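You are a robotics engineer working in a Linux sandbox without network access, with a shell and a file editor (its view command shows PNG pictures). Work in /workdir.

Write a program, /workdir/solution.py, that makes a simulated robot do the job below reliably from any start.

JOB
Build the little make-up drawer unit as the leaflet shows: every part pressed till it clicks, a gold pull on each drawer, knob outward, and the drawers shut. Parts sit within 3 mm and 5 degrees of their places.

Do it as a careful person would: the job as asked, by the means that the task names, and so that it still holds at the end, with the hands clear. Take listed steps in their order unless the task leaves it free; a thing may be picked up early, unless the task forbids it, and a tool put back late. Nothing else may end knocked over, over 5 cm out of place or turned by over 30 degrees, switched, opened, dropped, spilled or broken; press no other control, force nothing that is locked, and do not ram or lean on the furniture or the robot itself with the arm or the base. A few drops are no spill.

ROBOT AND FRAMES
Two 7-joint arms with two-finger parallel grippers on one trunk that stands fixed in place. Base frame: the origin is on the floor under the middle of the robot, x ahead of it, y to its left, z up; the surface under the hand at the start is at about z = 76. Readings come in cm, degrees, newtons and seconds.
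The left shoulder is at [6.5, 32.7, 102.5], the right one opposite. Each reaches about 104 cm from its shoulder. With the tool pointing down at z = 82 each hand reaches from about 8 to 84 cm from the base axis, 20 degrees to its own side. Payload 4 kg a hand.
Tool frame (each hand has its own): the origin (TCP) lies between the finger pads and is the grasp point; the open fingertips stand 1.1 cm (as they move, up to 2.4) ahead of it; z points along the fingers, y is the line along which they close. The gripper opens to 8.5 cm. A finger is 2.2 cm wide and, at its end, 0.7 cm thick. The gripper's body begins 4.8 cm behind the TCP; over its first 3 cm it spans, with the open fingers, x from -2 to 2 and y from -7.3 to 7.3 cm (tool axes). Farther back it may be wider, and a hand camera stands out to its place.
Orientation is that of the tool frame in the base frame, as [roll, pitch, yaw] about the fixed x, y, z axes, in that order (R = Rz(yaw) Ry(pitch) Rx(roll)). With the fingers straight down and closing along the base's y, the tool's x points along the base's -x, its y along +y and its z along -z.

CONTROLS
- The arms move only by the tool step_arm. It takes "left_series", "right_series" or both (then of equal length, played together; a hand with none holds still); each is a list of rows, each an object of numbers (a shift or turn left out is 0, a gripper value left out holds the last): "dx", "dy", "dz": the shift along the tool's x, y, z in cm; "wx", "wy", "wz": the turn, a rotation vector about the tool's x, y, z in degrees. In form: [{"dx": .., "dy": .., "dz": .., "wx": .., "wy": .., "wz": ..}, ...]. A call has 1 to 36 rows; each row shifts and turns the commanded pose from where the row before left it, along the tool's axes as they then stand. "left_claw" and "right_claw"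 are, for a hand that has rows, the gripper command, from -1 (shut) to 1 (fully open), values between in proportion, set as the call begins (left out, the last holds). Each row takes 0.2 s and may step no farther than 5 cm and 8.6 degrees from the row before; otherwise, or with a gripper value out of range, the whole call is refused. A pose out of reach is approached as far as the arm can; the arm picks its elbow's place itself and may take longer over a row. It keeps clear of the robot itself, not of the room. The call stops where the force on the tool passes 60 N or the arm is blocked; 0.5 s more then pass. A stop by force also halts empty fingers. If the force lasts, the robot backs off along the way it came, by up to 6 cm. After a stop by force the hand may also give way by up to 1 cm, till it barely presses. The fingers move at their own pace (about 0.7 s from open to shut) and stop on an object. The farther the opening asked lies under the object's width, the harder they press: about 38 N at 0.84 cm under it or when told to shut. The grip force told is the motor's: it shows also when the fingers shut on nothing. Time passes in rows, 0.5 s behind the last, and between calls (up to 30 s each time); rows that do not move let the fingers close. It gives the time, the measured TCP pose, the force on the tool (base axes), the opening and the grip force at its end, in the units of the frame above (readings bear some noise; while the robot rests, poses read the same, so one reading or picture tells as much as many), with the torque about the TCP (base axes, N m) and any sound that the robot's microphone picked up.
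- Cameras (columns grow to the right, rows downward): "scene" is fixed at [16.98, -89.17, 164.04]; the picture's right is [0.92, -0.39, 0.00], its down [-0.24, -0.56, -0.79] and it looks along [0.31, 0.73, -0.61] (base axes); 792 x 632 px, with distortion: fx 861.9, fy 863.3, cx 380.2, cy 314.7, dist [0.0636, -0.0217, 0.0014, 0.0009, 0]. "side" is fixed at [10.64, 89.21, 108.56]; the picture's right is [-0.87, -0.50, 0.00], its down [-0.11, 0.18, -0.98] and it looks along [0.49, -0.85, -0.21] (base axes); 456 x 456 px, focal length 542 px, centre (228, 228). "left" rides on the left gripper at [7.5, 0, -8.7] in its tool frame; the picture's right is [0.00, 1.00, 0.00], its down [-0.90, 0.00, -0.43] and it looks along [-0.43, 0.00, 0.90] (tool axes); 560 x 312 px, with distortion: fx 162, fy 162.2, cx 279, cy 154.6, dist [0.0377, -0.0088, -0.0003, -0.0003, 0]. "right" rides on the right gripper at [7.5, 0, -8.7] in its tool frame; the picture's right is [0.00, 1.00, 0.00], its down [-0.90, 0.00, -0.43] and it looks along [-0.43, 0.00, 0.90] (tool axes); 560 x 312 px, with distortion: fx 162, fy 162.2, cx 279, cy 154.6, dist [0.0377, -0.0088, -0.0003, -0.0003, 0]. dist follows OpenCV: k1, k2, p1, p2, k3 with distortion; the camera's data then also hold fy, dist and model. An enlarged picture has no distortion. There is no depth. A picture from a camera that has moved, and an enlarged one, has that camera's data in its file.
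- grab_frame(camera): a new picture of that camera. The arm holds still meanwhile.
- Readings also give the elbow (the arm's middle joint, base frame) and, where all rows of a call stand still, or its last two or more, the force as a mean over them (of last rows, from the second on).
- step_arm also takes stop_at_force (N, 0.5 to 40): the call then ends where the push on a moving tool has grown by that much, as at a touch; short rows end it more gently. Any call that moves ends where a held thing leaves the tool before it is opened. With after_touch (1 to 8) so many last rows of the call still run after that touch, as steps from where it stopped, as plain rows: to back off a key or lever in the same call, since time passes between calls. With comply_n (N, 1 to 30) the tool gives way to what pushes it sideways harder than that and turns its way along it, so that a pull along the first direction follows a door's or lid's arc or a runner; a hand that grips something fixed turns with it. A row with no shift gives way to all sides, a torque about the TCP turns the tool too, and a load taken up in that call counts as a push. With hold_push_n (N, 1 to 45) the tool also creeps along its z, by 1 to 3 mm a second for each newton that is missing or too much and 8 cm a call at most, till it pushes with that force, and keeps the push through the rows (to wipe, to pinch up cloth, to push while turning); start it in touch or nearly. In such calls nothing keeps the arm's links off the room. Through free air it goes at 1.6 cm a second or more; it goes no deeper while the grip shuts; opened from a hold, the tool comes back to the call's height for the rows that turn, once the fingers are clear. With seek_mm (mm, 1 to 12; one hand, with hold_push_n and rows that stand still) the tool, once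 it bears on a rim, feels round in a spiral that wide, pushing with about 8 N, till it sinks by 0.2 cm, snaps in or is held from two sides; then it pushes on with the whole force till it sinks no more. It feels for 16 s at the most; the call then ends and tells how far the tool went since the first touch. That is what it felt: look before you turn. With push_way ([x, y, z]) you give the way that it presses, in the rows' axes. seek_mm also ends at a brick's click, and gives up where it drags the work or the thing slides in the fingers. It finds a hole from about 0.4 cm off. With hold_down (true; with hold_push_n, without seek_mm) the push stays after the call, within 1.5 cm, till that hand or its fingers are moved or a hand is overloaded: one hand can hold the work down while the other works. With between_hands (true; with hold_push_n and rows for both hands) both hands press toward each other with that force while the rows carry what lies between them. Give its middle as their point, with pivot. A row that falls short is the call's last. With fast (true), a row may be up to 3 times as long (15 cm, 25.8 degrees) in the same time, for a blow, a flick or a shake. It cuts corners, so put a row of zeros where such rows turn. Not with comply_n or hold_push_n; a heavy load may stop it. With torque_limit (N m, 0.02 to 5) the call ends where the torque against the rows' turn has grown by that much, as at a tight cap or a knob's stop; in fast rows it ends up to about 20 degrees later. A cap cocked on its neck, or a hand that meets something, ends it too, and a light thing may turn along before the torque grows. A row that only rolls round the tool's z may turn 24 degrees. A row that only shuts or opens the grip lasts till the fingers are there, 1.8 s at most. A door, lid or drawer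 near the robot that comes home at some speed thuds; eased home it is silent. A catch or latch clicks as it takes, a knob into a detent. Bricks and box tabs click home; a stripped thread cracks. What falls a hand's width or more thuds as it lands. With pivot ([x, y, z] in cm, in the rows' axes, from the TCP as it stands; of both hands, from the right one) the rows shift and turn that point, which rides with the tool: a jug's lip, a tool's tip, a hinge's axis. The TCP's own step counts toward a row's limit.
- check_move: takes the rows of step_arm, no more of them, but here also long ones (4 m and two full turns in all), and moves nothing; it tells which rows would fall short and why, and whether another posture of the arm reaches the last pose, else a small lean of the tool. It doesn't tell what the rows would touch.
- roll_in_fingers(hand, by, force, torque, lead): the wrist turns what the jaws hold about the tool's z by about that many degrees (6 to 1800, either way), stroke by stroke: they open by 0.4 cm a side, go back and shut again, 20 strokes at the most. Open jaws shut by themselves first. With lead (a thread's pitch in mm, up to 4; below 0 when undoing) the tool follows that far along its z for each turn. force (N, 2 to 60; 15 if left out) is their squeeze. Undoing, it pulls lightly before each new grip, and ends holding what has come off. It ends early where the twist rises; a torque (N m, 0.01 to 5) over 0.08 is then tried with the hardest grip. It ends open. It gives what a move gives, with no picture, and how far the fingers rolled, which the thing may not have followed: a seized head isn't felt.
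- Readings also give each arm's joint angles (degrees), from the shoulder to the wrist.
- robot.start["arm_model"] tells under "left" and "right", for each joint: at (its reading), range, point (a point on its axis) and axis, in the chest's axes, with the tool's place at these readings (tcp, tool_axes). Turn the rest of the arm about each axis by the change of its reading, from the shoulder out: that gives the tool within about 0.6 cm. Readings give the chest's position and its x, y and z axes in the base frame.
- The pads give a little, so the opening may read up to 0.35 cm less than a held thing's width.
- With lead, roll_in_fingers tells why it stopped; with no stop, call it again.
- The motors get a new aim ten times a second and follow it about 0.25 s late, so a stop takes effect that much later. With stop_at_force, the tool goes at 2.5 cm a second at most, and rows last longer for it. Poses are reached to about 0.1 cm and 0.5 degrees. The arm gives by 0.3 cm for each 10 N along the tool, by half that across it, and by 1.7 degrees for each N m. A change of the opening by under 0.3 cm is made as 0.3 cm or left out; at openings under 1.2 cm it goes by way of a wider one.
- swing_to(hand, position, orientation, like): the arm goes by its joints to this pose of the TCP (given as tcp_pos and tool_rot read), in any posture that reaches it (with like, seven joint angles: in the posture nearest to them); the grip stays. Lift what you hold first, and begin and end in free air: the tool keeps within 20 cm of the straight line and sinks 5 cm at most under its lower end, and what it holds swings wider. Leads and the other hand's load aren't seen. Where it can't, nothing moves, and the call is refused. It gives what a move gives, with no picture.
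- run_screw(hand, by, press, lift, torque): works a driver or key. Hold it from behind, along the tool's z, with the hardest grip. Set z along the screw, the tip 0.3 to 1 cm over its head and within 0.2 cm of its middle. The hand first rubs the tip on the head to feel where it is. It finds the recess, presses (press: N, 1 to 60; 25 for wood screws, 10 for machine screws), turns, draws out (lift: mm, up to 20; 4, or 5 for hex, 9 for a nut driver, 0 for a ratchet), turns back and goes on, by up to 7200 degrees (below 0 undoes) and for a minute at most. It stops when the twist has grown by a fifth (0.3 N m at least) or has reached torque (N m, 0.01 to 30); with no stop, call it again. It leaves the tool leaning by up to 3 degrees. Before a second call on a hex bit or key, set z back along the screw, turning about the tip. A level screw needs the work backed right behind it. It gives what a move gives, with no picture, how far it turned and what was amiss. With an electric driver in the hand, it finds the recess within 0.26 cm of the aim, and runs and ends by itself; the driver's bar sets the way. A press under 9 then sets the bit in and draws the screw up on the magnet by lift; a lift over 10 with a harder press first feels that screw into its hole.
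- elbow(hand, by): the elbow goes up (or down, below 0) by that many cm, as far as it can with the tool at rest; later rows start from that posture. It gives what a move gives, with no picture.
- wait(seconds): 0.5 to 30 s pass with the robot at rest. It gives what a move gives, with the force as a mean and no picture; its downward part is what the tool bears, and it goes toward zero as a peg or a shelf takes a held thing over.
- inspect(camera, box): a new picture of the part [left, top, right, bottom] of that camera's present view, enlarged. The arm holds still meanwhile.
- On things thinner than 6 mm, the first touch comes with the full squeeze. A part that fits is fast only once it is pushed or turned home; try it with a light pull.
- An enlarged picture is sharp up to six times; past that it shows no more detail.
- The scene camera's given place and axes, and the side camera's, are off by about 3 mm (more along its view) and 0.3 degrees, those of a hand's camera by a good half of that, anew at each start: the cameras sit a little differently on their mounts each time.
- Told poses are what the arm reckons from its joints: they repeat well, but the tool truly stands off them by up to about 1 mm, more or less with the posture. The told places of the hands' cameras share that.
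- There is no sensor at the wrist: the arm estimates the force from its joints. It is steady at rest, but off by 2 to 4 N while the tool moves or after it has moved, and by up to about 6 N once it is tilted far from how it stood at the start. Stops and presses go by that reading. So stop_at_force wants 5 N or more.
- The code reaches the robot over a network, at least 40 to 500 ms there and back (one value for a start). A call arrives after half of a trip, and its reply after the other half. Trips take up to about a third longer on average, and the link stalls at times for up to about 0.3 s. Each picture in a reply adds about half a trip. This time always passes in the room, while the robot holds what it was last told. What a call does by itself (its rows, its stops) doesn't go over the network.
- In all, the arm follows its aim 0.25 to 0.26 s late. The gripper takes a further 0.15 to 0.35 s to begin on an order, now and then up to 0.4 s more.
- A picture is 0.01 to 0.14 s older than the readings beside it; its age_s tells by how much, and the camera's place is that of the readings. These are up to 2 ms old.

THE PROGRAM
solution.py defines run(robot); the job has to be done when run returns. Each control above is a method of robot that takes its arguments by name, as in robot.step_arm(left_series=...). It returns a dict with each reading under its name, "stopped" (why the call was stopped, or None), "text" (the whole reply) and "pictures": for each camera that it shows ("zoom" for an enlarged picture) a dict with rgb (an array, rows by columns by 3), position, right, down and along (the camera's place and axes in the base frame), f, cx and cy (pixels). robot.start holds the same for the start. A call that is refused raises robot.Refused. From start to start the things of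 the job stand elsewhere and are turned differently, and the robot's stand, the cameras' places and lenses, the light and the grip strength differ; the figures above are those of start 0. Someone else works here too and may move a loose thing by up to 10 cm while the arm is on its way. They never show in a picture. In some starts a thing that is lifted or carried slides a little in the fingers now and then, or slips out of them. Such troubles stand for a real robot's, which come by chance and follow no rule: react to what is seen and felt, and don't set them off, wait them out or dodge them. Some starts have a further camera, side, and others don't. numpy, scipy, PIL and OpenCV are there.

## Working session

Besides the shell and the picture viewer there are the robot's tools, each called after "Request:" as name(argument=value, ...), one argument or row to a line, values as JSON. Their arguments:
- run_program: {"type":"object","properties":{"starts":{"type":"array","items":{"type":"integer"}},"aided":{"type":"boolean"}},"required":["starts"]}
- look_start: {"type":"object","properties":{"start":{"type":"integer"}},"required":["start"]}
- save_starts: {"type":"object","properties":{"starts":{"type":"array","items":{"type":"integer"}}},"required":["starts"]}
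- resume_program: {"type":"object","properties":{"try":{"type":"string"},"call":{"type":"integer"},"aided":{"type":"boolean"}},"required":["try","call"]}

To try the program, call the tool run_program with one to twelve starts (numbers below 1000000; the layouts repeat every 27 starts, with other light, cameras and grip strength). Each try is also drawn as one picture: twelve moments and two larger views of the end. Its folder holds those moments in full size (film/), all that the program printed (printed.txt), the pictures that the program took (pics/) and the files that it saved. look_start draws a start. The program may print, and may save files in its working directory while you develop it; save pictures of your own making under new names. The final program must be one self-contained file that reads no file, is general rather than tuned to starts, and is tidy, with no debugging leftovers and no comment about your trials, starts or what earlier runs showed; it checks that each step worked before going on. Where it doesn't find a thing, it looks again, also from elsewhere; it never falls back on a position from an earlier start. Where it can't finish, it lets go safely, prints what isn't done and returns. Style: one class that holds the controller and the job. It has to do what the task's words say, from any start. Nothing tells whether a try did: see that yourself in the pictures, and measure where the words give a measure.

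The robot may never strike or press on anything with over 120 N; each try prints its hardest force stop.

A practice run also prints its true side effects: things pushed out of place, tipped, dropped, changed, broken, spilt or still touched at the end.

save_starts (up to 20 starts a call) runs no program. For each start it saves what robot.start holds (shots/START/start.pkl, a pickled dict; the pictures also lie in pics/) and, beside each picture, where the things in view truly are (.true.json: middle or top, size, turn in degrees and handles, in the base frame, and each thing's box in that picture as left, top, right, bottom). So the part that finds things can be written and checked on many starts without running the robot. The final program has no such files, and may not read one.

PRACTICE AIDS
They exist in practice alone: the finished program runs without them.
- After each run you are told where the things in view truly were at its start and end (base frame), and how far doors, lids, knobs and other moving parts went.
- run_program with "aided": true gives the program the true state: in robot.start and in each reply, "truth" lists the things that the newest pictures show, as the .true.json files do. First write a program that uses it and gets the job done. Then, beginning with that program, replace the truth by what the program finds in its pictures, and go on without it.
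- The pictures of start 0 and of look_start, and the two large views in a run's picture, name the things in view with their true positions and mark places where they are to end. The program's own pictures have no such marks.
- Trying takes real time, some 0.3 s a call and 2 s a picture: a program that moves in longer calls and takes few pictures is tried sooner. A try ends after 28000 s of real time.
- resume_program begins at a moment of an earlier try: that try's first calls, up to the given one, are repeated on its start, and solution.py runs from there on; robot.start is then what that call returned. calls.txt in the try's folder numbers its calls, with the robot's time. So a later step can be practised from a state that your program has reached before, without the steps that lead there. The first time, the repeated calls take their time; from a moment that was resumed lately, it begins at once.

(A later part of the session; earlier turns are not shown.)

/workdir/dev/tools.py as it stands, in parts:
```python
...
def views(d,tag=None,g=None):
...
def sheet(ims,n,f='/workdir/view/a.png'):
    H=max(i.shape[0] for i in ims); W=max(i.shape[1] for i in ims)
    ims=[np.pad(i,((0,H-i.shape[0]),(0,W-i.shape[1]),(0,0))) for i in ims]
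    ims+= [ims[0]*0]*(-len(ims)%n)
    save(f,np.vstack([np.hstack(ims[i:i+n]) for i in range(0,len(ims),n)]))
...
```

```bash
cd /workdir && cat dev/mk.sh dev/rec.py dev/e2.py dev/mock.py dev/show.py dev/tools.py dev/t2.py dev/lay.py
```

```text
#!/bin/bash
# usage: mk.sh experiment.py
cd /workdir; cat src/[a-y]*.py dev/rec.py $1 > solution.py; python3 -m py_compile solution.py


import pickle as _pk, time as _tm
np.set_printoptions(precision=2,suppress=True,linewidth=200)
def P6(p): return np.array([*place_of(p),*rotvec_of(p)])
class Dev(DrawerUnitBuilder):
    tag=''
    def __init__(s, robot):
        s.log=open('log.txt','w',buffering=1); s.nv=0; s.nc=0
        super().__init__(robot); s.truth=list(robot.start.get('truth') or [])
    def say(s,*a): print(*[P6(x) if isinstance(x,np.ndarray) and x.shape==(4,4) else round(x,2) if isinstance(x,float) else x for x in a],file=s.log)
    note=say
    def call(s,control,**k):
        r=super().call(control,**k); s.nc+=1; h=s.hand
        if control!='inspect' and h:
            extra=[l for l in r['text'].split('\n') if l and not l.startswith(('time','left_','right_','chest','left joints','right joints','stopped'))]
            o={a:b for a,b in k.items() if 'series' not in a and control=='step_arm'}
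            s.say(f"  #{s.nc} {h[0]} t={r['time']} n={len(k.get(h+'_series',[]))} {o or ''} p={r[h+'_tcp_pos']} r={r[h+'_tool_rot']} F={r[h+'_ft_force']} w={r[h+'_width']} q={np.round(r[h+'_joint angles']).astype(int).tolist()}", (r['stopped'] or '')[:120], extra or '')
        return r
    def look(s, points, margin=1.0, **k):
        v=super().look(points, margin, **k)
        d={a:b for a,b in vars(v).items() if a!='tones'}; d.update(tag=s.tag,hand=s.hand,told=s.tool(),opening=s.opening(),truth=s.readings.get('truth'),poses=dict(s.poses),load=s.load,grip=s.grip,bases=dict(s.bases))
        _pk.dump(d,open('v%03d.pkl'%s.nv,'wb')); s.say(f'  #{s.nc} view {s.nv} {s.tag}'); s.nv+=1; return v
def watch(b,pts,tag):
    h=b.hand; o=[x for x in SIDES if x!=h][0]; ld=b.load; b.load=None; b.hand=o; t=b.tag; b.tag='watch '+tag; b.look(pts,1.0); b.tag=t; b.hand=h; b.load=ld
def T(t):
    return shift(*t['centre'])@turn(z=t['yaw']+90)
def aided_survey(b):
    seen=[]
    for h,sg in SIDES.items():
        b.hand=h; b.unwind(); b.hand=None
    for h,sg in SIDES.items():
        b.use(h)
        for y in (36,12):
            b.move(shift(55,sg*y,108)@HALF_TURN@DOWN,opening=8.5,rest=2); b.tag='survey'
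            b.look([[40,sg*y,77],[80,sg*y,77]],0); seen+=b.readings['truth']
            if y==12: b.say('cal',b.calibrate(),b.mounts[h])
        b.move(PARKS[h]); b.hand=None
    key={'pink drawer':'drawer','gold drawer pull':'pull','cream top tray':'tray','cream plinth':'plinth','ribbed side panel':'side','plain back panel':'back','divider':'divider','drawer kit board':'board'}
    cnt={}
    for t in seen+b.truth:
        k=key.get(t['name'])
        if not k: continue
        p=T(t)@shift(z=-SHAPES[k].bounds[2].mean())
        if any(n.split()[0]==k and np.linalg.norm(place_of(p)-place_of(q))<1 for n,q in b.poses.items()): continue
        cnt[k]=cnt.get(k,0)+1
        n=k+' %d'%cnt[k] if k in('drawer','pull','side') else k
        b.poses[n]=p
    for n in list(b.poses):
        if n.split()[0] in('side','back','divider'): b.poses['rack '+n]=b.poses[n]@turn(z=90*(n=='back'))
    pl=b.poses['plinth']; b.poses['board']=pl@shift(-6.1,0,0); b.poses['table']=pl@shift(0,0,-.9)
    b.poses['leaflet']=pl@shift(7.05,0,-.9)@turn(y=28)
    for n,p in b.poses.items(): b.say(n,p)
def run(robot):
    import traceback
    b=Dev(robot)
    try: main(b)
    except Exception: b.say(traceback.format_exc()); print('EXC')

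def update(b,name,base,vs):
    p,sh=b.measure(base,vs,(.2,.2,.1,.4,.4,1)); b.say('base',inverse(b.poses[base])@p,sh)
    if sh>.4: b.put(base,p)
    piv=b.tool()@shift(z=1.4)
    p,sh=b.measure(name,vs,(.3,.05,.3,.8,2.5,.4),piv); b.say('held',inverse(piv)@p@inverse(b.poses[name])@piv,sh)
    if sh>.4: b.grip=inverse(b.tool())@p; b.put(name,p)
def job(b,name,base,seat,depth,grasps=None):
    root=base if base!='tray' else 'plinth'
    plan=b.choose_grasp(name,[b.poses[base]@seat@s for s in SYMMETRIES[name.split()[0]]],grasps)
    b.say('PLAN',name,plan.hand,plan.cost,plan.play,plan.grasp.pose)
    b.tag='pick '+name; b.pick(name,plan)
    seat=inverse(b.poses[base])@plan.target
    b.nudge([0,0,3.2],pace=1.0)
    b.tag='hover '+name
    if name=='back':
        end=shift(0.8,0,3)@plan.target@inverse(b.grip); b.move(shift(y=b.aims[b.hand][1,3]-end[1,3],z=.3)@end,end)
        b.move(shift(-.8,0,0)@end,pace=.5,rest=2)
    elif name=='tray':
        b.travel(shift(-13,0,3)@plan.target@inverse(b.grip)); update(b,name,root,[b.look_at(root),b.look_at(name)])
        watch(b,b.outline(name),'tray')
        b.travel(shift(z=depth+2)@b.poses[base]@seat@inverse(b.grip))
    else: b.travel(shift(z=depth+2)@plan.target@inverse(b.grip))
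    for k in range(3):
        vs=[b.look_at(name,root,margin=.5)]
        if name.startswith('pull'): vs.append(b.look(np.vstack([b.outline(name),carry(plan.target,shape_of(name).corners)]),.5))
        else: watch(b,b.outline(name,root),name)
        if name!='tray': update(b,name,root,vs)
        ok=b.press_in(base,seat,depth); b.say('RESULT',name,k,ok)
        if ok: break
        b.move(shift(z=depth+2.5)@b.poses[base]@seat@inverse(b.grip),pace=1,rest=2); b.resync()
    if not ok: raise RuntimeError('failed')
    p=b.poses[name]@inverse(seat); p=level(p); p[2,3]=b.poses[base][2,3]
    b.let_go(); b.put(root,p@inverse(b.poses[base])@b.poses[root]); b.put(name,b.poses[base]@seat); b.bases[name]=base
def slide(b,name,seat):
    def at(out): return b.poses['plinth']@seat@shift(-out,0,.13)@inverse(b.grip)
    plan=b.choose_grasp(name,[b.poses['plinth']@seat],KNOB_GRASPS)
    b.say('PLAN',name,plan.hand,plan.cost,plan.play,plan.grasp.pose)
    b.tag='pick '+name; b.pick(name,plan); b.nudge([0,0,2],pace=1)
    b.travel(at(12)); b.tag='mouth '+name
    update(b,name,'plinth',[b.look_at(name,'plinth',margin=.5)]); watch(b,b.outline(name,'plinth'),name)
    b.creep([at(o) for o in (11.2,10.6,10.1,9.7)]); b.heard=''; calm=b.force()
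    w=b.poses['plinth'][:3,0]
    b.nudge(1.8*w); b.say('in',b.force()-calm); b.tag='entered'
    update(b,name,'plinth',[b.look_at(name,'plinth',margin=.5)])
    b.move(at(4),at(0.0),pace=.8); b.say('home',b.force()-calm,b.heard); b.tag='home'
    update(b,name,'plinth',[b.look_at(name,'plinth',margin=.5)]); b.say('rel',inverse(b.poses['plinth']@seat)@b.poses[name])
    b.nudge(.5*w,pace=.2); b.say('beyond',b.force()-calm,b.heard)
    update(b,name,'plinth',[b.look_at(name,'plinth',margin=.5)]); b.say('rel',inverse(b.poses['plinth']@seat)@b.poses[name])
    b.let_go(); b.put(name,b.poses['plinth']@seat)
def main(b):
    aided_survey(b)
    for h,sg in SIDES.items():
        c=place_of(b.poses['plinth']); PARKS[h]=shift(c[0]-18,c[1]+sg*36,108)@turn(z=-sg*20)@turn(y=-22)@HALF_TURN@DOWN
        b.hand=h; b.move(PARKS[h]); b.say(posture(h,PARKS[h])); b.hand=None
    b.unwind=lambda:None
    s=sorted(['side 1','side 2'],key=lambda n:-b.poses[n][1,3])
    job(b,s[0],'plinth',SEATS['left side'],1.0)
    job(b,s[1],'plinth',SEATS['right side'],1.0)
    job(b,'back','plinth',SEATS['back'],1.0)
    ds=sorted([n for n in b.poses if n.startswith('drawer')],key=lambda n:b.poses[n][1,3]); ps=sorted([n for n in b.poses if n.startswith('pull')],key=lambda n:b.poses[n][1,3])
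    for i,(d,p) in enumerate(zip(ds,ps)):
        if not b.choose_grasp(d,[b.poses['plinth']@DRAWER_SEATS[i]],KNOB_GRASPS) or i==1:
            t=b.poses['plinth']@shift(-12.5,0,0); plan=b.choose_grasp(d,[t]); b.say('PLAN',d,plan.hand,plan.cost,plan.grasp.pose); b.tag='pick '+d; b.pick(d,plan); b.nudge([0,0,2],pace=1); b.set_down(t)
        job(b,p,d,SEATS['pull'],1.6)
        slide(b,d,DRAWER_SEATS[i])
    job(b,'tray','plinth',SEATS['tray'],0.9)
    job(b,'divider','tray',SEATS['divider'],1.9)
    b.park()
"""kinematic mock with blank pictures: python3 mock.py START"""
import sys,os,pickle,runpy,time,numpy as np
sys.path.insert(0,'/workdir/dev')
from tools import things,src
from scipy.spatial.transform import Rotation as Ro
g=src('a'); globals().update({k:v for k,v in g.items() if not k.startswith('__')})
class Robot:
    class Refused(Exception): pass
    def __init__(s,n):
        s.start=pickle.load(open(f'/workdir/shots/{n}/start.pkl','rb')); s.truth=things(n)
        if not any('plinth' in t['name'] for t in s.truth):
            b=[t for t in s.truth if 'back panel' in t['name']][0]['centre']
            s.truth.append(dict(name='cream plinth',centre=[b[0]-1.7,b[1]+19.5,77.7],yaw=-90,tilt=0))
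        s.start['truth']=s.truth; s.t=0; s.P={}; s.w={}; s.tw={}
        for h in SIDES:
            s.P[h]=shift(*s.start[h+'_tcp_pos']); s.P[h][:3,:3]=Ro.from_euler('xyz',s.start[h+'_tool_rot'],degrees=True).as_matrix(); s.w[h]=8.5; s.tw[h]=posture(h,s.P[h])[2]
    def reply(s,**k):
        r=dict(time=round(s.t,1),text='',stopped=None,pictures={},truth=s.truth)
        for h in SIDES:
            r.update({h+'_tcp_pos':s.P[h][:3,3].round(2).tolist(),h+'_tool_rot':Ro.from_matrix(s.P[h][:3,:3]).as_euler('xyz',degrees=True).round(1).tolist(),h+'_width':s.w[h],h+'_ft_force':[0,0,0],h+'_joint angles':[-5,15,-25,95,5,70,-SIDES[h]*s.tw[h]]})
        r.update(k); return r
    def step_arm(s,**k):
        for h in SIDES:
            rows=k.get(h+'_series')
            if not rows: continue
            assert len(rows)<=36
            if h+'_claw' in k: s.w[h]=max(0.4,(k[h+'_claw']+1)*4.25)
            for r in rows:
                d=[r[a] for a in('dx','dy','dz')]; w=[r[a] for a in('wx','wy','wz')]
                assert np.linalg.norm(d)<=5 and np.linalg.norm(w)<=8.6,(d,w)
                s.P[h]=s.P[h]@shift(*d)@turn(*w); s.t+=.2
                st,bend,tw=posture(h,s.P[h]); s.tw[h]+=wrap(tw-s.tw[h])
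                if st>73.3 or abs(s.tw[h])>165 or bend>118 or bend<12:
                    if s.t>getattr(s,'last',-99)+20: print('posture!',h,round(s.t),np.round([st,bend,s.tw[h]]))
                    s.last=s.t
        s.t+=.5; return s.reply(text='heard: snap')
    def swing_to(s,hand,position,orientation,like):
        s.P[hand]=shift(*position); s.P[hand][:3,:3]=Ro.from_euler('xyz',orientation,degrees=True).as_matrix(); s.tw[hand]=posture(hand,s.P[hand])[2]; return s.reply()
    def inspect(s,camera,box):
        P=s.P[camera]; A=CAMERA_AXES@P[:3,:3].T; k=560/(box[2]-box[0])
        return s.reply(pictures={'zoom':dict(rgb=np.zeros((312,560,3),np.uint8),position=carry(P,CAMERA_MOUNT),right=A[0],down=A[1],along=A[2],f=162*k,cx=(279-box[0])*k,cy=(154.6-box[1])*k)})
os.makedirs('/tmp/mock',exist_ok=True); os.chdir('/tmp/mock')
for n in sys.argv[1:]:
    r=Robot(int(n)); t=time.time(); runpy.run_path('/workdir/solution.py')['run'](r); print('start',n,'done',r.t,round(time.time()-t,1))
    os.system("grep -h -A12 -E 'Traceback' log.txt")
"""show.py RUN_DIR views... : overlay of believed poses"""
from tools import *
g=src('a','b'); globals().update({k:v for k,v in g.items() if not k.startswith('__')})
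ims=[]
for spec in sys.argv[1:]:
    if not spec.lstrip('-').isdigit(): d='/workdir/runs/'+spec; vs=views(d,None,g); continue
    v=vs[int(spec)]
    im=v.rgb.copy()
    for n,p in v.poses.items():
        if n.split()[0] in('table','leaflet','rack'): continue
        oth=[(shape_of(m).boxes,q) for m,q in v.poses.items() if m!=n and m.split()[0] not in('table','leaflet','board','rack')]
        try: _,px,_=seen_edges(v,shape_of(n),p,oth)
        except Exception: continue
        for u in px: cv2.circle(im,tuple(int(x) for x in np.round(u*8)),5,(0,255,0) if n==v.load else (0,90,255),-1,cv2.LINE_AA,3)
    cv2.putText(im,f'{d[-7:]} {spec} {v.tag}',(4,14),0,0.45,(255,0,0)); ims.append(im)
sheet(ims,3 if len(ims)>4 else 2)
import sys; sys.path.insert(0,'/workdir/dev')
from base import *
def load(f): return pickle.load(open(f,'rb'))
def rectify(p, o, ux, uy, ext, res=0.015, grid=1.0):
    """plane image: columns along ux, rows along uy; ext=(u0,u1,v0,v1)"""
    u = np.arange(ext[0],ext[1],res); v = np.arange(ext[2],ext[3],res)
    U,V = np.meshgrid(u,v)
    X = np.array(o,float)+U[...,None]*np.array(ux,float)+V[...,None]*np.array(uy,float)
    q = project(p, X.reshape(-1,3)).reshape(*U.shape,2).astype(np.float32)
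    im = cv2.remap(p['rgb'], q[...,0], q[...,1], cv2.INTER_CUBIC)
    return im,u,v
def gridded(im,u,v,grid=1.0):
    im=im.copy()
    for g in np.arange(np.ceil(u[0]/grid)*grid,u[-1],grid):
        i=int(round((g-u[0])/(u[1]-u[0]))); im[::6,i]=(0,255,255); cv2.putText(im,'%g'%g,(i+2,12),0,0.4,(255,255,0))
    for g in np.arange(np.ceil(v[0]/grid)*grid,v[-1],grid):
        i=int(round((g-v[0])/(v[1]-v[0]))); im[i,::6]=(0,255,255); cv2.putText(im,'%g'%g,(2,i-2),0,0.4,(255,255,0))
    return im
def edges(prof,u,thr=1.5):
    from scipy.ndimage import gaussian_filter1d
    g=np.linalg.norm(gaussian_filter1d(prof.astype(float),1.2,axis=0,order=1),axis=-1)
    return [(round(float(u[i]),3),round(float(g[i]),1)) for i in range(1,len(g)-1) if g[i]>thr and g[i]>=g[i-1] and g[i]>g[i+1]]
def save(f,im): cv2.imwrite(f,im[...,::-1])

def src(*names):
    import glob
    g={}
    for f in sorted(glob.glob('/workdir/src/*.py')):
        if not names or f.split('/')[-1][0] in names: exec(compile(open(f).read(),f,'exec'),g)
    return g
def draw(g,view,items,k=2,im=None):
    im=cv2.resize(view.rgb,None,fx=k,fy=k,interpolation=cv2.INTER_CUBIC) if im is None else im
    for shape,pose,col in items:
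        _,px,_=g['seen_edges'](view,shape,pose)
        for u in px: cv2.circle(im,tuple(int(v) for v in np.round(((u+.5)*k-.5)*8)),6,col,-1,cv2.LINE_AA,3)
    return im
def views(d,tag=None,g=None):
    import glob,types
    out=[]
    for f in sorted(glob.glob(d+'/v[0-9]*.pkl')):
        v=load(f)
        if tag and not v['tag'].startswith(tag): continue
        if g is not None:
            w=g['view_of'](dict(rgb=v['rgb'],position=v['eye'],right=v['axes'][0],down=v['axes'][1],along=v['axes'][2],f=v['f'],cx=v['centre'][0],cy=v['centre'][1]))
            v={**vars(w),**v}
        v=types.SimpleNamespace(**v); v.file=f; out.append(v)
    return out
def sheet(ims,n,f='/workdir/view/a.png'):
    H=max(i.shape[0] for i in ims); W=max(i.shape[1] for i in ims)
    ims=[np.pad(i,((0,H-i.shape[0]),(0,W-i.shape[1]),(0,0))) for i in ims]
    ims+= [ims[0]*0]*(-len(ims)%n)
    save(f,np.vstack([np.hstack(ims[i:i+n]) for i in range(0,len(ims),n)]))
def things(s):
    import json,glob
    th={}
    for f in sorted(glob.glob(f'/workdir/shots/{s%27}/pics/*.true.json')):
        for t in json.load(open(f))['things']: th[(t['name'],tuple(t['centre']))]=t
    return list(th.values())
from tools import *
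import glob
g=src('a','b'); globals().update({k:v for k,v in g.items() if not k.startswith('__')})
np.set_printoptions(precision=2,suppress=True,linewidth=200)
def P6(p): return np.array([*place_of(p),*rotvec_of(p)])
def fam(v,n): return [n]+[m for c,b in v.bases.items() if b==n for m in fam(v,c)]
def shp(v,n):
    ms=fam(v,n); return joined([shape_of(m) for m in ms],[inverse(v.poses[n])@v.poses[m] for m in ms])
def oth(v,n): return [(shape_of(m).boxes,q) for m,q in v.poses.items() if m not in fam(v,n) and m not in('table','board','leaflet')]
def moved(view,T):
    w=Record(**vars(view)); w.eye=carry(T,view.eye); w.axes=view.axes@T[:3,:3].T; return w
for d in sorted(glob.glob('/workdir/runs/012_*')):
    vs=views(d,None,g); done=set()
    for a,w in zip(vs,vs[1:]):
        if not (w.tag.startswith('watch') and a.load) or a.load in done: continue
        n=a.load; done.add(n)
        w.blockers=w.blockers+[(hand_boxes(a.opening),a.tool)]
        B=shp(a,'plinth'); H=shp(a,n); piv=a.tool@shift(z=1.4)
        p1,s1=fit([a],B,a.poses['plinth'],(.2,.2,.1,.4,.4,1),None,oth(a,'plinth'))
        p2,s2=fit([w],B,p1,(.25,.25,.25,.3,.3,.3),None,oth(a,'plinth'))
        w2=moved(w,p1@inverse(p2))
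        print(d[-7:],n,'watch off',P6(inverse(p1)@p2),round(s1,2),round(s2,2))
        for nm,V in (('own',[a]),('watch',[w2]),('both',[a,w2])):
            p,s=fit(V,H,a.poses[n],(.3,.08,.3,.8,2.5,.5),piv,oth(a,n))
            print('    %6s'%nm,P6(inverse(a.poses[n])@p),round(s,2))
from tools import *
g=src('a')
ims=[]
sz={'drawer':(9.4,10.8),'pull':(2.15,2.4),'tray':(11.2,14),'plinth':(11.2,14),'side':(9,1.3),'back':(0.5,12),'divider':(10.3,.3),'board':(25,80)}
col={'drawer':(230,120,160),'pull':(255,200,0),'tray':(240,240,200),'plinth':(200,200,150),'side':(150,90,220),'back':(255,255,255),'divider':(150,90,220),'board':(120,80,40)}
for s in range(27):
    im=np.zeros((48*5,110*5,3),np.uint8)
    th=things(s); th.sort(key=lambda t:'board' not in t['name'])
    for t in th:
        n=t['name']; k=[k for k in ['board','pull','tray','plinth','side','back','divider','drawer'] if k in n]
        if not k: continue
        k=k[0]; a,b=sz[k]; P=g['shift'](*t['centre'])@g['turn'](z=t['yaw']+90)
        c=g['carry'](P,[[-a/2,-b/2,0],[a/2,-b/2,0],[a/2,b/2,0],[-a/2,b/2,0]])
        px=np.stack([(55-c[:,1])*5,(86-c[:,0])*5],1).astype(np.int32)
        cv2.fillPoly(im,[px],col[k] if t.get('tilt',0)<5 else (255,0,0))
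        if k in('drawer','tray','pull'): cv2.line(im,tuple(px[0]),tuple(px[3]),(0,0,255),2)
    cv2.putText(im,str(s),(5,20),0,0.7,(255,255,255),2)
    ims.append(im)
sheet(ims,3,'/workdir/view/a.png')
print(things(3))
```

View /workdir/start0/pics/000_scene.png

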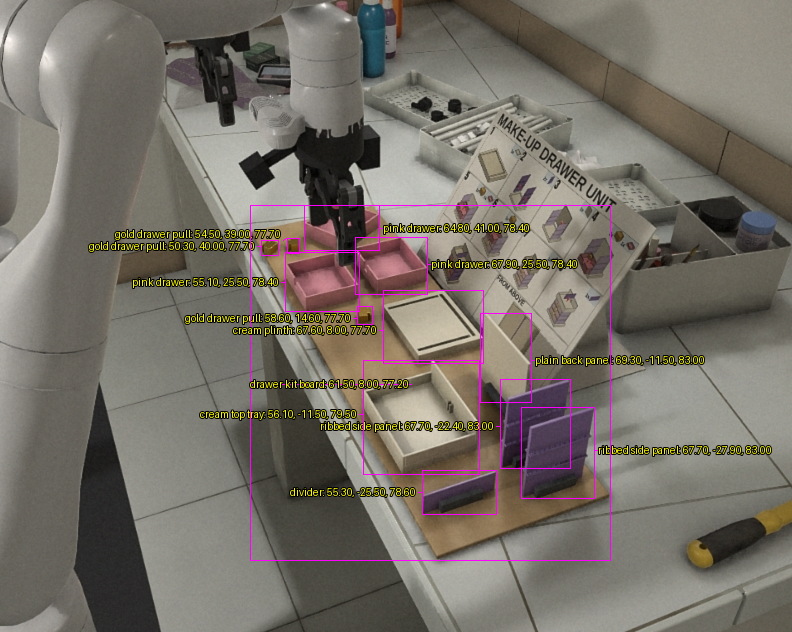

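```bash
cd /workdir && ls shots/0 shots/0/pics start0/pics runs/012_start0 | head -120; cat shots/0/pics/*scene*.true.json | head -c 4000
```

```text
runs/012_start0:
calls.txt
film
film.png
log.txt
pics
printed.txt
solution.py
v000.pkl
v001.pkl
v002.pkl
v003.pkl
v004.pkl
v005.pkl
v006.pkl
v007.pkl
v008.pkl
v009.pkl
v010.pkl
v011.pkl
v012.pkl

shots/0:
pics
start.pkl

shots/0/pics:
000_left.json
000_left.png
000_left.true.json
000_right.json
000_right.png
000_right.true.json
000_scene.json
000_scene.png
000_scene.true.json
000_side.json
000_side.png
000_side.true.json

start0/pics:
000_left.json
000_left.png
000_right.json
000_right.png
000_scene.json
000_scene.png
000_side.json
000_side.png
{"time_s": 0.0, "things": [{"name": "pink drawer", "centre": [55.1, 25.5, 78.4], "size": [10.8, 9.4, 3.0], "yaw": -90.0, "tilt": 0, "foot_top_z": [76.9, 79.9], "box": [285, 252, 359, 311]}, {"name": "pink drawer", "centre": [67.9, 25.5, 78.4], "size": [10.8, 9.4, 3.0], "yaw": -90.0, "tilt": 0, "foot_top_z": [76.9, 79.9], "box": [355, 237, 427, 294]}, {"name": "pink drawer", "centre": [64.8, 41.0, 78.4], "size": [10.8, 9.4, 3.0], "yaw": 30.0, "tilt": 0, "foot_top_z": [76.9, 79.9], "box": [304, 205, 379, 250]}, {"name": "ribbed side panel", "centre": [67.7, -22.4, 83.0], "size": [1.3, 9.0, 12.2], "yaw": -90.0, "tilt": 1, "foot_top_z": [76.9, 89.1], "box": [500, 379, 570, 468]}, {"name": "ribbed side panel", "centre": [67.7, -27.9, 83.0], "size": [1.3, 9.0, 12.2], "yaw": -90.0, "tilt": 1, "foot_top_z": [76.9, 89.1], "box": [521, 407, 594, 498]}, {"name": "plain back panel", "centre": [69.3, -11.5, 83.0], "size": [12.0, 0.5, 12.2], "yaw": -90.0, "tilt": 1, "foot_top_z": [76.9, 89.1], "box": [480, 313, 531, 402]}, {"name": "cream top tray", "centre": [56.1, -11.5, 79.5], "size": [14.0, 11.2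, 5.2], "yaw": -90.0, "tilt": 0, "foot_top_z": [76.9, 82.1], "box": [363, 360, 479, 474]}, {"name": "divider", "centre": [55.3, -25.5, 78.6], "size": [0.3, 10.3, 3.4], "yaw": -90.0, "tilt": 0, "foot_top_z": [76.9, 80.3], "box": [422, 470, 496, 514]}, {"name": "gold drawer pull", "centre": [50.3, 40.0, 77.7], "size": [2.4, 2.2, 1.6], "yaw": 37.0, "tilt": 0, "foot_top_z": [76.9, 78.5], "box": [261, 240, 278, 255]}, {"name": "gold drawer pull", "centre": [58.6, 14.6, 77.7], "size": [2.4, 2.2, 1.6], "yaw": -105.0, "tilt": 0, "foot_top_z": [76.9, 78.5], "box": [357, 306, 372, 324]}, {"name": "gold drawer pull", "centre": [54.5, 39.0, 77.7], "size": [2.4, 2.2, 1.6], "yaw": 76.0, "tilt": 0, "foot_top_z": [76.9, 78.5], "box": [287, 238, 299, 253]}, {"name": "drawer kit board", "centre": [61.5, 8.0, 77.2], "size": [80.0, 25.0, 2.5], "yaw": -90.0, "tilt": 0, "foot_top_z": [76.0, 78.5], "box": [250, 205, 610, 560]}, {"name": "cream plinth", "centre": [67.6, 8.0, 77.7], "size": [14.0, 11.2, 1.6], "yaw": -90.0, "tilt": 0, "foot_top_z": [76.9, 78.5], "box": [383, 290, 483, 363]}]}
```

```bash
cd /workdir/dev && python3 lay.py | head -c 2500; ls /workdir/view /workdir/pics | head -60
```

```text
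[{'name': 'pink drawer', 'centre': [59.4, 15.1, 78.4], 'size': [10.8, 9.4, 3.0], 'yaw': 21.0, 'tilt': 0, 'foot_top_z': [76.9, 79.9], 'box': [146, 224, 207, 257]}, {'name': 'pink drawer', 'centre': [72.9, 10.5, 78.4], 'size': [10.8, 9.4, 3.0], 'yaw': -90.0, 'tilt': 0, 'foot_top_z': [76.9, 79.9], 'box': [211, 224, 265, 255]}, {'name': 'pink drawer', 'centre': [73.4, 33.3, 78.4], 'size': [10.8, 9.4, 3.0], 'yaw': -67.0, 'tilt': 8, 'foot_top_z': [76.0, 80.8], 'box': [179, 202, 232, 222]}, {'name': 'ribbed side panel', 'centre': [72.7, -37.4, 83.0], 'size': [1.3, 9.0, 12.2], 'yaw': -90.0, 'tilt': 1, 'foot_top_z': [76.9, 89.1], 'box': [323, 265, 374, 342]}, {'name': 'ribbed side panel', 'centre': [72.7, -42.9, 83.0], 'size': [1.3, 9.0, 12.2], 'yaw': -90.0, 'tilt': 1, 'foot_top_z': [76.9, 89.1], 'box': [341, 277, 394, 357]}, {'name': 'plain back panel', 'centre': [74.3, -26.5, 83.0], 'size': [12.0, 0.5, 12.2], 'yaw': -90.0, 'tilt': 1, 'foot_top_z': [76.9, 89.1], 'box': [306, 236, 344, 302]}, {'name': 'cream top tray', 'centre': [62.8, -25.5, 79.5], 'size': [14.0, 11.2, 5.2], 'yaw': 163.0, 'tilt': 0, 'foot_top_z': [76.9, 82.1], 'box': [223, 286, 310, 333]}, {'name': 'divider', 'centre': [60.3, -40.5, 78.6], 'size': [0.3, 10.3, 3.4], 'yaw': -90.0, 'tilt': 0, 'foot_top_z': [76.9, 80.3], 'box': [261, 334, 320, 366]}, {'name': 'gold drawer pull', 'centre': [62.7, 30.7, 77.7], 'size': [2.4, 2.2, 1.6], 'yaw': -113.0, 'tilt': 0, 'foot_top_z': [76.9, 78.5], 'box': [166, 217, 175, 226]}, {'name': 'gold drawer pull', 'centre': [64.5, 3.2, 77.7], 'size': [2.4, 2.2, 1.6], 'yaw': 48.0, 'tilt': 0, 'foot_top_z': [76.9, 78.5], 'box': [209, 252, 222, 263]}, {'name': 'gold drawer pull', 'centre': [53.4, -2.1, 77.4], 'size': [2.4, 2.2, 1.6], 'yaw': -131.0, 'tilt': 32, 'foot_top_z': [75.9, 79.0], 'box':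 [167, 268, 182, 281]}, {'name': 'drawer kit board', 'centre': [66.5, -7.0, 77.2], 'size': [80.0, 25.0, 2.5], 'yaw': -90.0, 'tilt': 0, 'foot_top_z': [76.0, 78.5], 'box': [136, 217, 412, 394]}, {'name': 'cream plinth', 'centre': [72.6, -7.0, 77.7], 'size': [14.0, 11.2, 1.6], 'yaw': -90.0, 'tilt': 0, 'foot_top_z': [76.9, 78.5], 'box': [232, 250, 307, 288]}]
/workdir/pics:

/workdir/view:
a.png
b.png
m0.png
m1.png
m2.png
```

View /workdir/view/a.png

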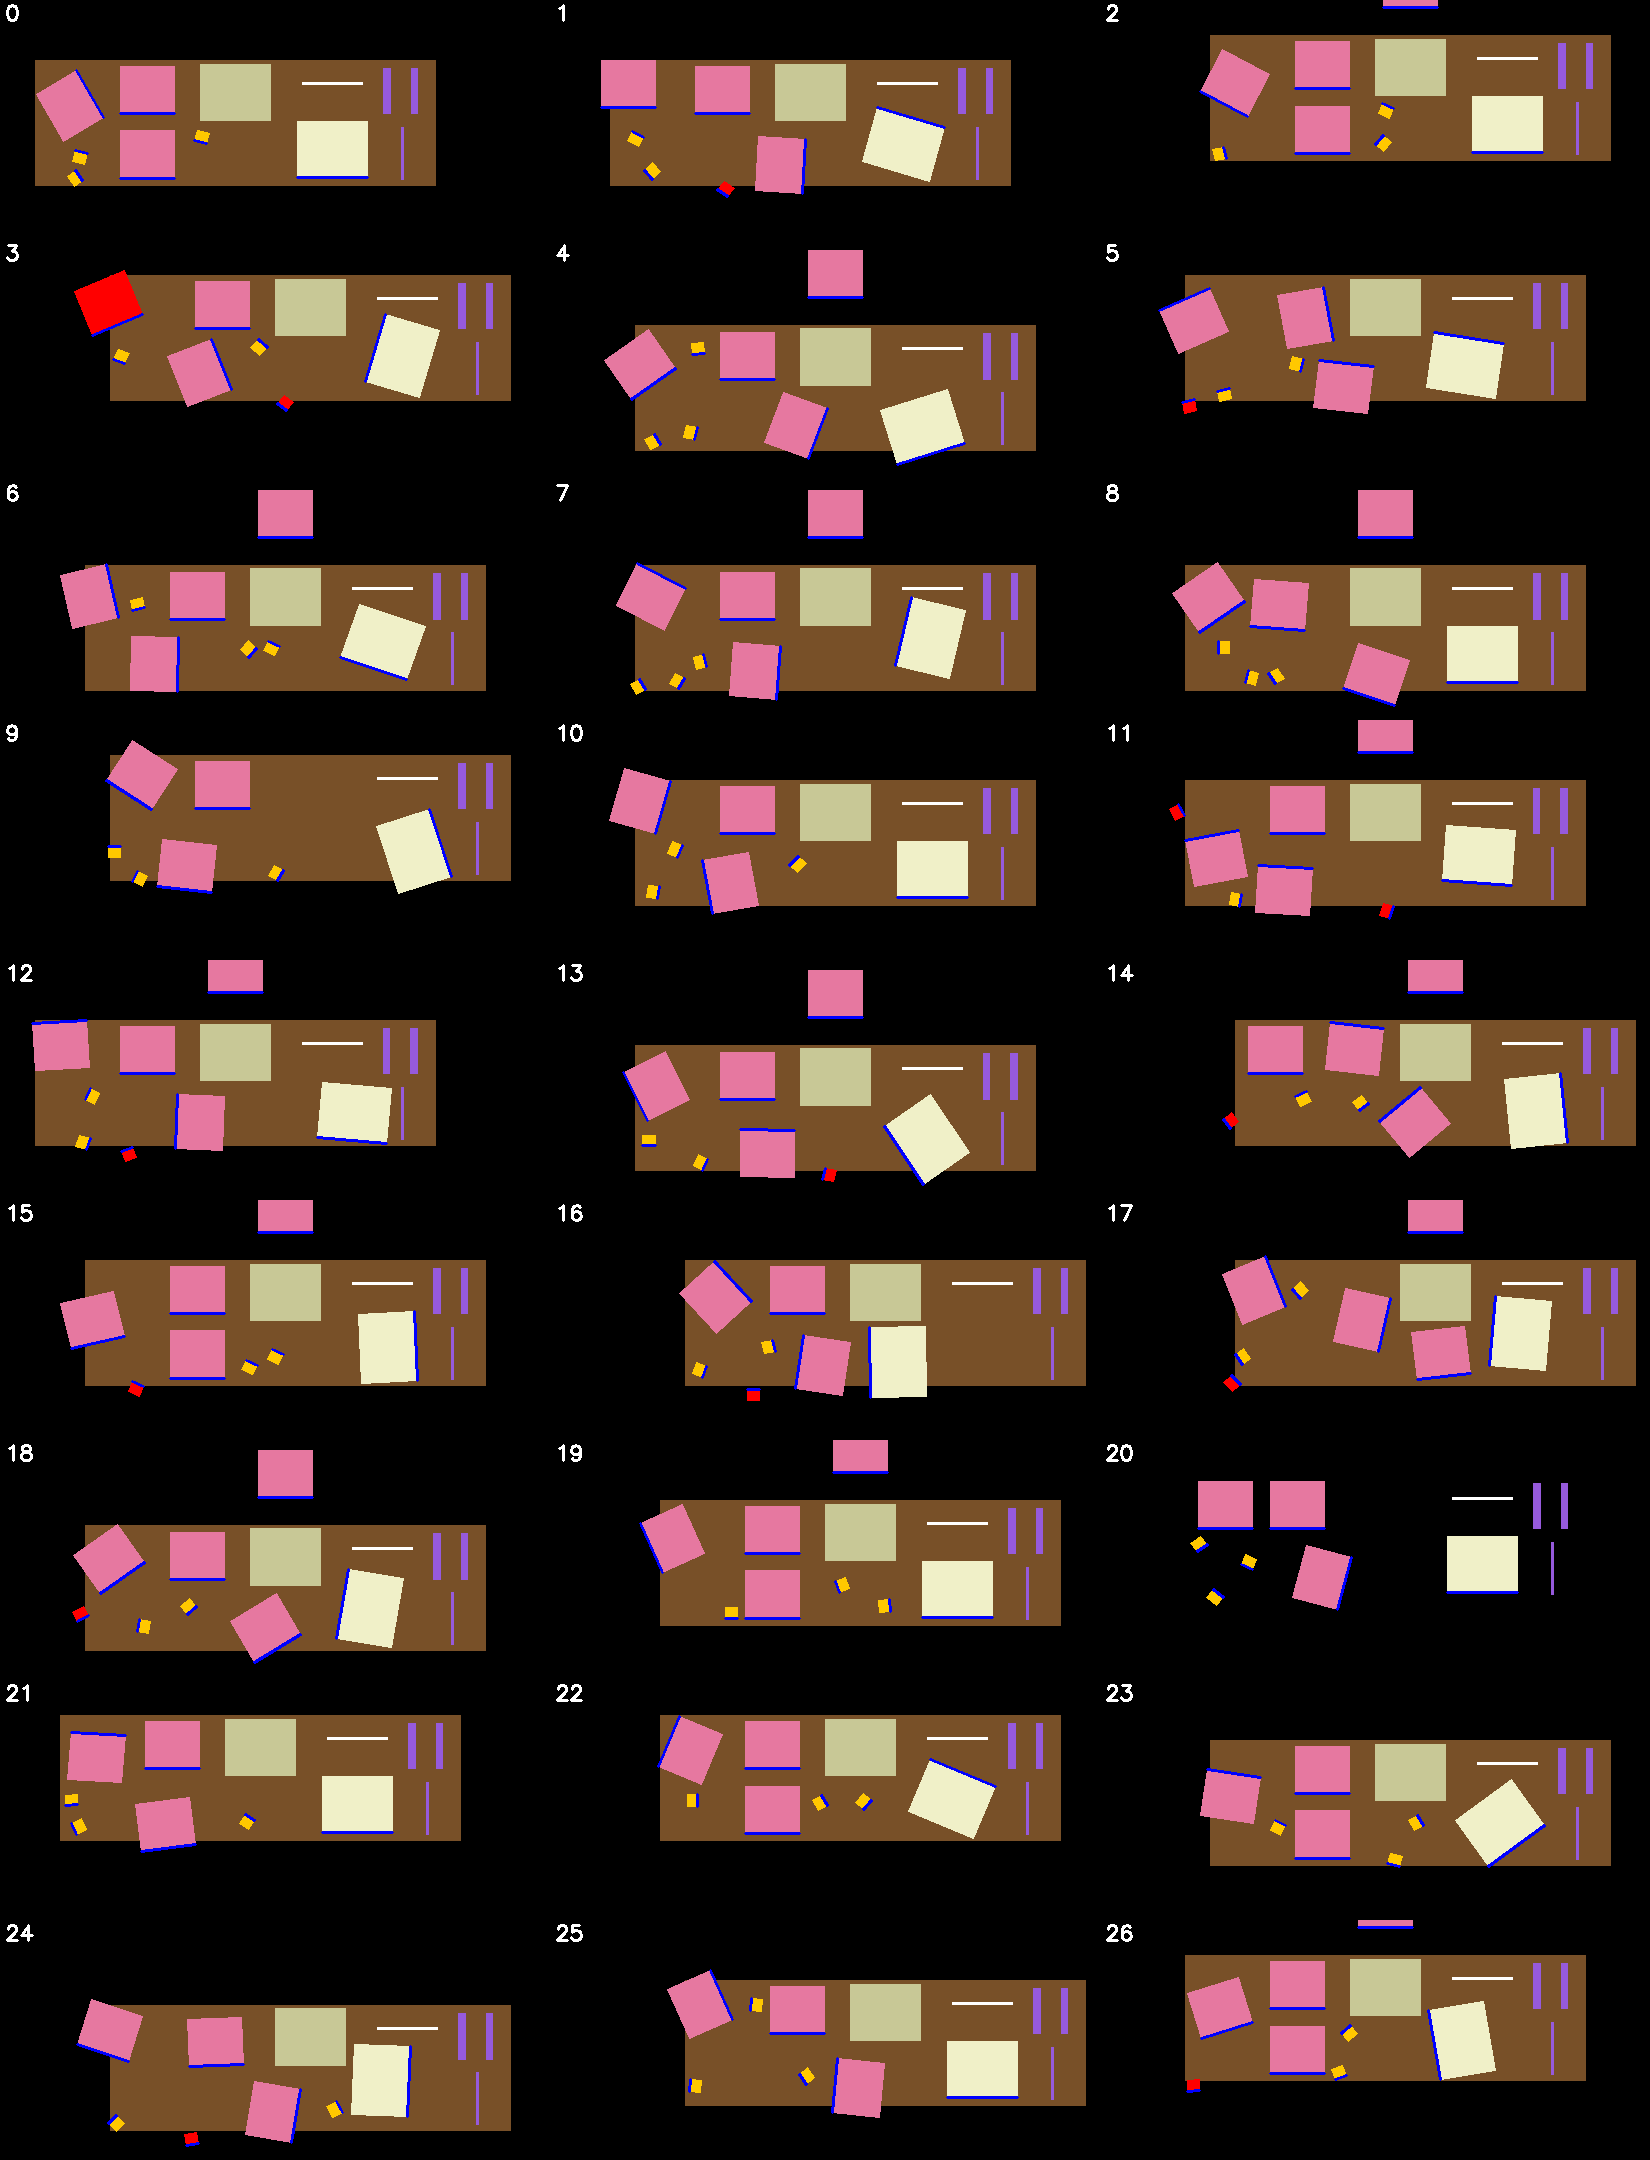

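```bash
cd /workdir && grep -n -A12 "^touch" runs/010_start0/log.txt | cut -c1-190 | head -60
```

```text
51:touch [-0.06  0.04  0.93 -0.01  0.15  0.13] 
52-  #24 r t=67.4 n=10 {'hold_push_n': 20, 'seek_mm': 3, 'push_way': [-0.5, 0.0015114987028135296, 0.8660240847526538]} p=[66.28, 14.02, 90.01] r=[179.6, -30.7, -0.5] F=[0.9, -5.5, 7.7] w=0.
53-RESULT side 1 seek noise [-0.  0.] high 0.86 [ 0.06  0.18  0.17 -0.45 -0.55 -0.62] 
54-  #25 view 8 seated side 1
55-  #26 r t=70.5 n=4 {'right_claw': -0.6235294117647059} p=[66.26, 13.99, 90.03] r=[179.4, -30.8, -0.3] F=[0.9, -1.8, -0.5] w=1.6 q=[42, 57, -14, 51, 41, 58, -66]  
56-  #27 r t=72.1 n=5  p=[63.75, 14.22, 93.07] r=[-179.6, -30.0, -0.3] F=[0.7, -1.4, -0.9] w=1.6 q=[42, 53, -14, 54, 40, 59, -66]  
57-PLAN side 2 right 0.31 0.9 [  -0.36   -0.     12.54 -178.46    0.    -23.49] 0.02
58-  #28 r t=76.3 n=15 {'right_claw': -0.45882352941176474} p=[66.43, -27.64, 92.55] r=[-179.5, -14.5, 0.6] F=[0.2, -0.4, -1.2] w=2.27 q=[-11, 40, -29, 80, 25, 52, -23]  
59-  #29 view 9 pick side 2
60-pick side 2 [ 67.7  -27.92  76.89  -1.    -0.03   0.06] 0.85106385
61-  #30 r t=78.4 n=6  p=[67.49, -27.42, 88.23] r=[179.5, -14.6, 0.9] F=[0.5, -0.9, 1.1] w=2.27 q=[-9, 43, -26, 80, 28, 48, -25]  
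62-  #31 r t=80.6 n=5 {'right_claw': -1.0} p=[67.51, -27.74, 88.25] r=[178.9, -14.5, 0.7] F=[-0.2, -3.5, 0.8] w=0.48 q=[-8, 43, -26, 80, 28, 48, -25]  
63-  #32 r t=82.2 n=5  p=[67.53, -27.48, 91.5] r=[179.5, -14.6, 0.9] F=[0.5, -0.9, -1.3] w=0.48 q=[-9, 41, -27, 78, 26, 52, -23]  
--
72:touch [-0.12  0.42  0.12  0.9   0.22  0.58] 
73-  #37 r t=92.6 n=10 {'hold_push_n': 20, 'push_way': [-0.2215484976194673, 0.015316980334494558, 0.9750290525497122]} p=[66.52, 2.71, 89.92] r=[-179.4, -13.6, -0.1] F=[-4.4, -3.6, 19.7] w=
74-RESULT side 2 push noise [-0. -0.] high 0.04 [ 0.07  0.54  0.06  0.61 -0.59  0.42] 
75-  #38 view 11 seated side 2
76-  #39 r t=95.2 n=4 {'right_claw': -0.6235294117647059} p=[66.56, 2.73, 89.89] r=[-179.3, -13.6, -0.1] F=[0.3, -1.1, -0.3] w=1.6 q=[25, 55, -23, 51, 29, 67, -46]  
77-  #40 r t=96.9 n=5  p=[65.48, 2.54, 92.61] r=[-179.4, -12.4, -0.1] F=[1.1, -0.8, 0.1] w=1.6 q=[25, 53, -24, 50, 27, 71, -45]  
78-PLAN back right 3.37 0.9 [  -0.     -1.89   12.54 -104.09 -104.09  -37.89] 0.04
79-  #41 r t=101.6 n=20 {'right_claw': -0.45882352941176474} p=[69.32, -16.41, 91.14] r=[-178.4, -39.9, 89.3] F=[-0.1, 0.0, 0.6] w=2.27 q=[-24, 70, -67, 54, 22, 71, 74]  
80-  #42 view 12 pick back
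81-pick back [ 69.28 -11.49  76.9    0.    -0.03  -0.09] 0.7258065
82-  #43 r t=103.9 n=7  p=[69.23, -13.57, 87.68] r=[-178.4, -39.9, 89.2] F=[-0.5, -1.4, 0.8] w=2.27 q=[-22, 72, -65, 57, 22, 66, 73]  
83-  #44 r t=106.0 n=5 {'right_claw': -1.0} p=[69.48, -13.63, 87.72] r=[-179.3, -39.9, 89.6] F=[1.6, -1.6, -0.1] w=0.53 q=[-22, 72, -65, 57, 22, 65, 73]  
84-  #45 r t=107.6 n=5  p=[69.34, -13.51, 90.92] r=[-178.4, -39.9, 89.3] F=[-1.6, -1.3, -1.8] w=0.48 q=[-21, 70, -67, 55, 22, 69, 71]  
--
93:touch [-0.3  -0.16 -0.59 -0.21  1.21  0.18] 
94-  #50 r t=116.1 n=10 {'hold_push_n': 20, 'push_way': [-0.6387678175155977, 0.021482896410094265, 0.7690995777324242]} p=[72.22, 6.3, 89.09] r=[-178.6, -40.6, 88.7] F=[-3.5, 0.0, 19.7] w=0
95-RESULT back push noise [-0. -0.] high -0.61 [-0.19  0.23 -0.72  0.69  1.04  0.06] 
96-  #51 view 14 seated back
97-  #52 r t=118.8 n=4 {'right_claw': -0.6235294117647059} p=[72.21, 6.28, 89.1] r=[-178.5, -40.6, 88.6] F=[-0.3, -1.2, 0.1] w=1.6 q=[3, 76, -63, 35, 24, 67, 64]  
98-  #53 r t=120.3 n=4  p=[72.16, 3.17, 90.79] r=[-178.3, -40.2, 88.5] F=[-1.5, 0.7, -1.0] w=1.6 q=[0, 74, -64, 37, 23, 69, 64]  
99-  #54 r t=125.6 n=23  p=[53.53, 7.84, 88.92] r=[178.8, -50.0, 0.6] F=[0.4, -2.4, 0.3] w=1.6 q=[83, 47, 37, 101, 54, 21, -110]  
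100-  #55 view 15 unit
101-PLAN pull 1 left 0.5 0.9 [  -0.     -0.      1.83 -127.28  127.28    0.  ] 0.03
102-  #56 r t=130.4 n=19  p=[38.1, -43.97, 109.02] r=[179.3, 0.2, 0.1] F=[0.3, 0.3, -0.1] w=1.6 q=[-9, 4, 10, 95, 0, 82, 19]  
103-  #57 r t=133.3 n=0  p=[38.04, -44.02, 110.0] r=[-179.9, -0.2, 0.1] F=[0.4, -0.3, -0.7] w=1.6 q=[-47, 5, -30, 92, 2, 83, 17]  
104-  #58 l t=136.8 n=12 {'left_claw': -0.07058823529411762} p=[50.29, 40.0, 83.96] r=[179.9, -0.1, 37.1] F=[-0.5, -0.5, -1.3] w=3.95 q=[-21, 35, -17, 103, 14, 45, -41]  
105-  #59 view 16 pick pull 1
--
119:touch [ 0.01  0.05 -0.05  0.29 -0.29 -0.15] heard: snap
120-  #68 l t=155.1 n=10 {'hold_push_n': 20, 'push_way': [0.00523596383141958, 0.003490603566237719, 0.9999801999887294]} p=[49.98, 25.46, 80.77] r=[-179.9, 0.4, -89.8] F=[-4.0, 1.6, 19.7] w
121-RESULT pull 1 push noise [0. 0.] high -0.16 [ 0.04  0.02 -0.18  0.39 -0.19  0.05] heard: snap
122-  #69 view 19 seated pull 1
123-  #70 l t=157.7 n=4 {'left_claw': -0.23529411764705888} p=[49.97, 25.45, 80.79] r=[-179.8, 0.6, -89.8] F=[0.6, -0.4, 1.0] w=3.25 q=[-19, 46, -46, 104, 44, 49, 41]  
124-  #71 l t=159.3 n=5  p=[49.97, 25.49, 84.34] r=[-179.9, 0.1, -89.8] F=[-0.1, -1.7, 0.0] w=3.25 q=[-21, 43, -49, 102, 40, 54, 45]  
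125-PLAN pull 2 left 1.99 0.9 [  -1.48   -0.      2.34 -178.46    0.    -23.49] 0.21
126-  #72 l t=163.6 n=15 {'left_claw': -0.0117647058823529} p=[56.02, 15.34, 83.48] r=[179.6, -15.1, -15.1] F=[-1.4, 0.8, -1.0] w=4.23 q=[5, 38, -23, 103, 31, 30, -32]  
127-  #73 view 20 pick pull 2
128-pick pull 2 [ 58.63  14.56  77.67   0.01   0.16 -14.65] 0.9625
129-  #74 l t=165.9 n=7  p=[57.28, 14.92, 79.43] r=[179.8, -15.8, -14.7] F=[-1.9, -0.6, 4.2] w=4.23 q=[8, 42, -18, 102, 34, 24, -35]  
130-  #75 l t=168.2 n=5 {'left_claw': -1.0} p=[57.32, 14.99, 79.47] r=[-179.9, -15.6, -14.8] F=[-2.5, -0.2, 6.7] w=2.41 q=[8, 42, -18, 102, 34, 25, -34]  
131-  #76 l t=169.8 n=5  p=[57.18, 14.97, 82.29] r=[179.9, -14.8, -14.8] F=[-0.6, -1.0, -0.8] w=2.41 q=[6, 40, -21, 100, 31, 30, -32]  
--
141:touch [-0.05  0.13 -0.25 -0.44  0.03 -0.17] 
142-  #82 l t=178.7 n=10 {'hold_push_n': 20, 'push_way': [-0.25375794458480555, -0.0016881998463384638, 0.9672662795432152]} p=[61.46, 25.59, 80.88] r=[-179.9, -15.5, -0.1] F=[-7.1, 0.1, 19.
143-RESULT pull 2 push noise [-0.08  0.06] high -0.34 [ 0.01  0.12 -0.38 -0.24 -0.77 -0.22] heard: snap
144-  #83 view 23 seated pull 2
```

```bash
cd /workdir/dev && cat > t3.py <<'E'
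from tools import *
import glob
ims=[]
for d in sorted(glob.glob('/workdir/runs/010_*'))[:3]+sorted(glob.glob('/workdir/runs/012_*'))[2:5]:
    vs=[v for v in views(d,'survey') if v.f<500]
    for v in (vs[0],vs[1],vs[2]): ims.append(v.rgb)
sheet(ims,3)
E
python3 t3.py
```

```text
(no output)
```

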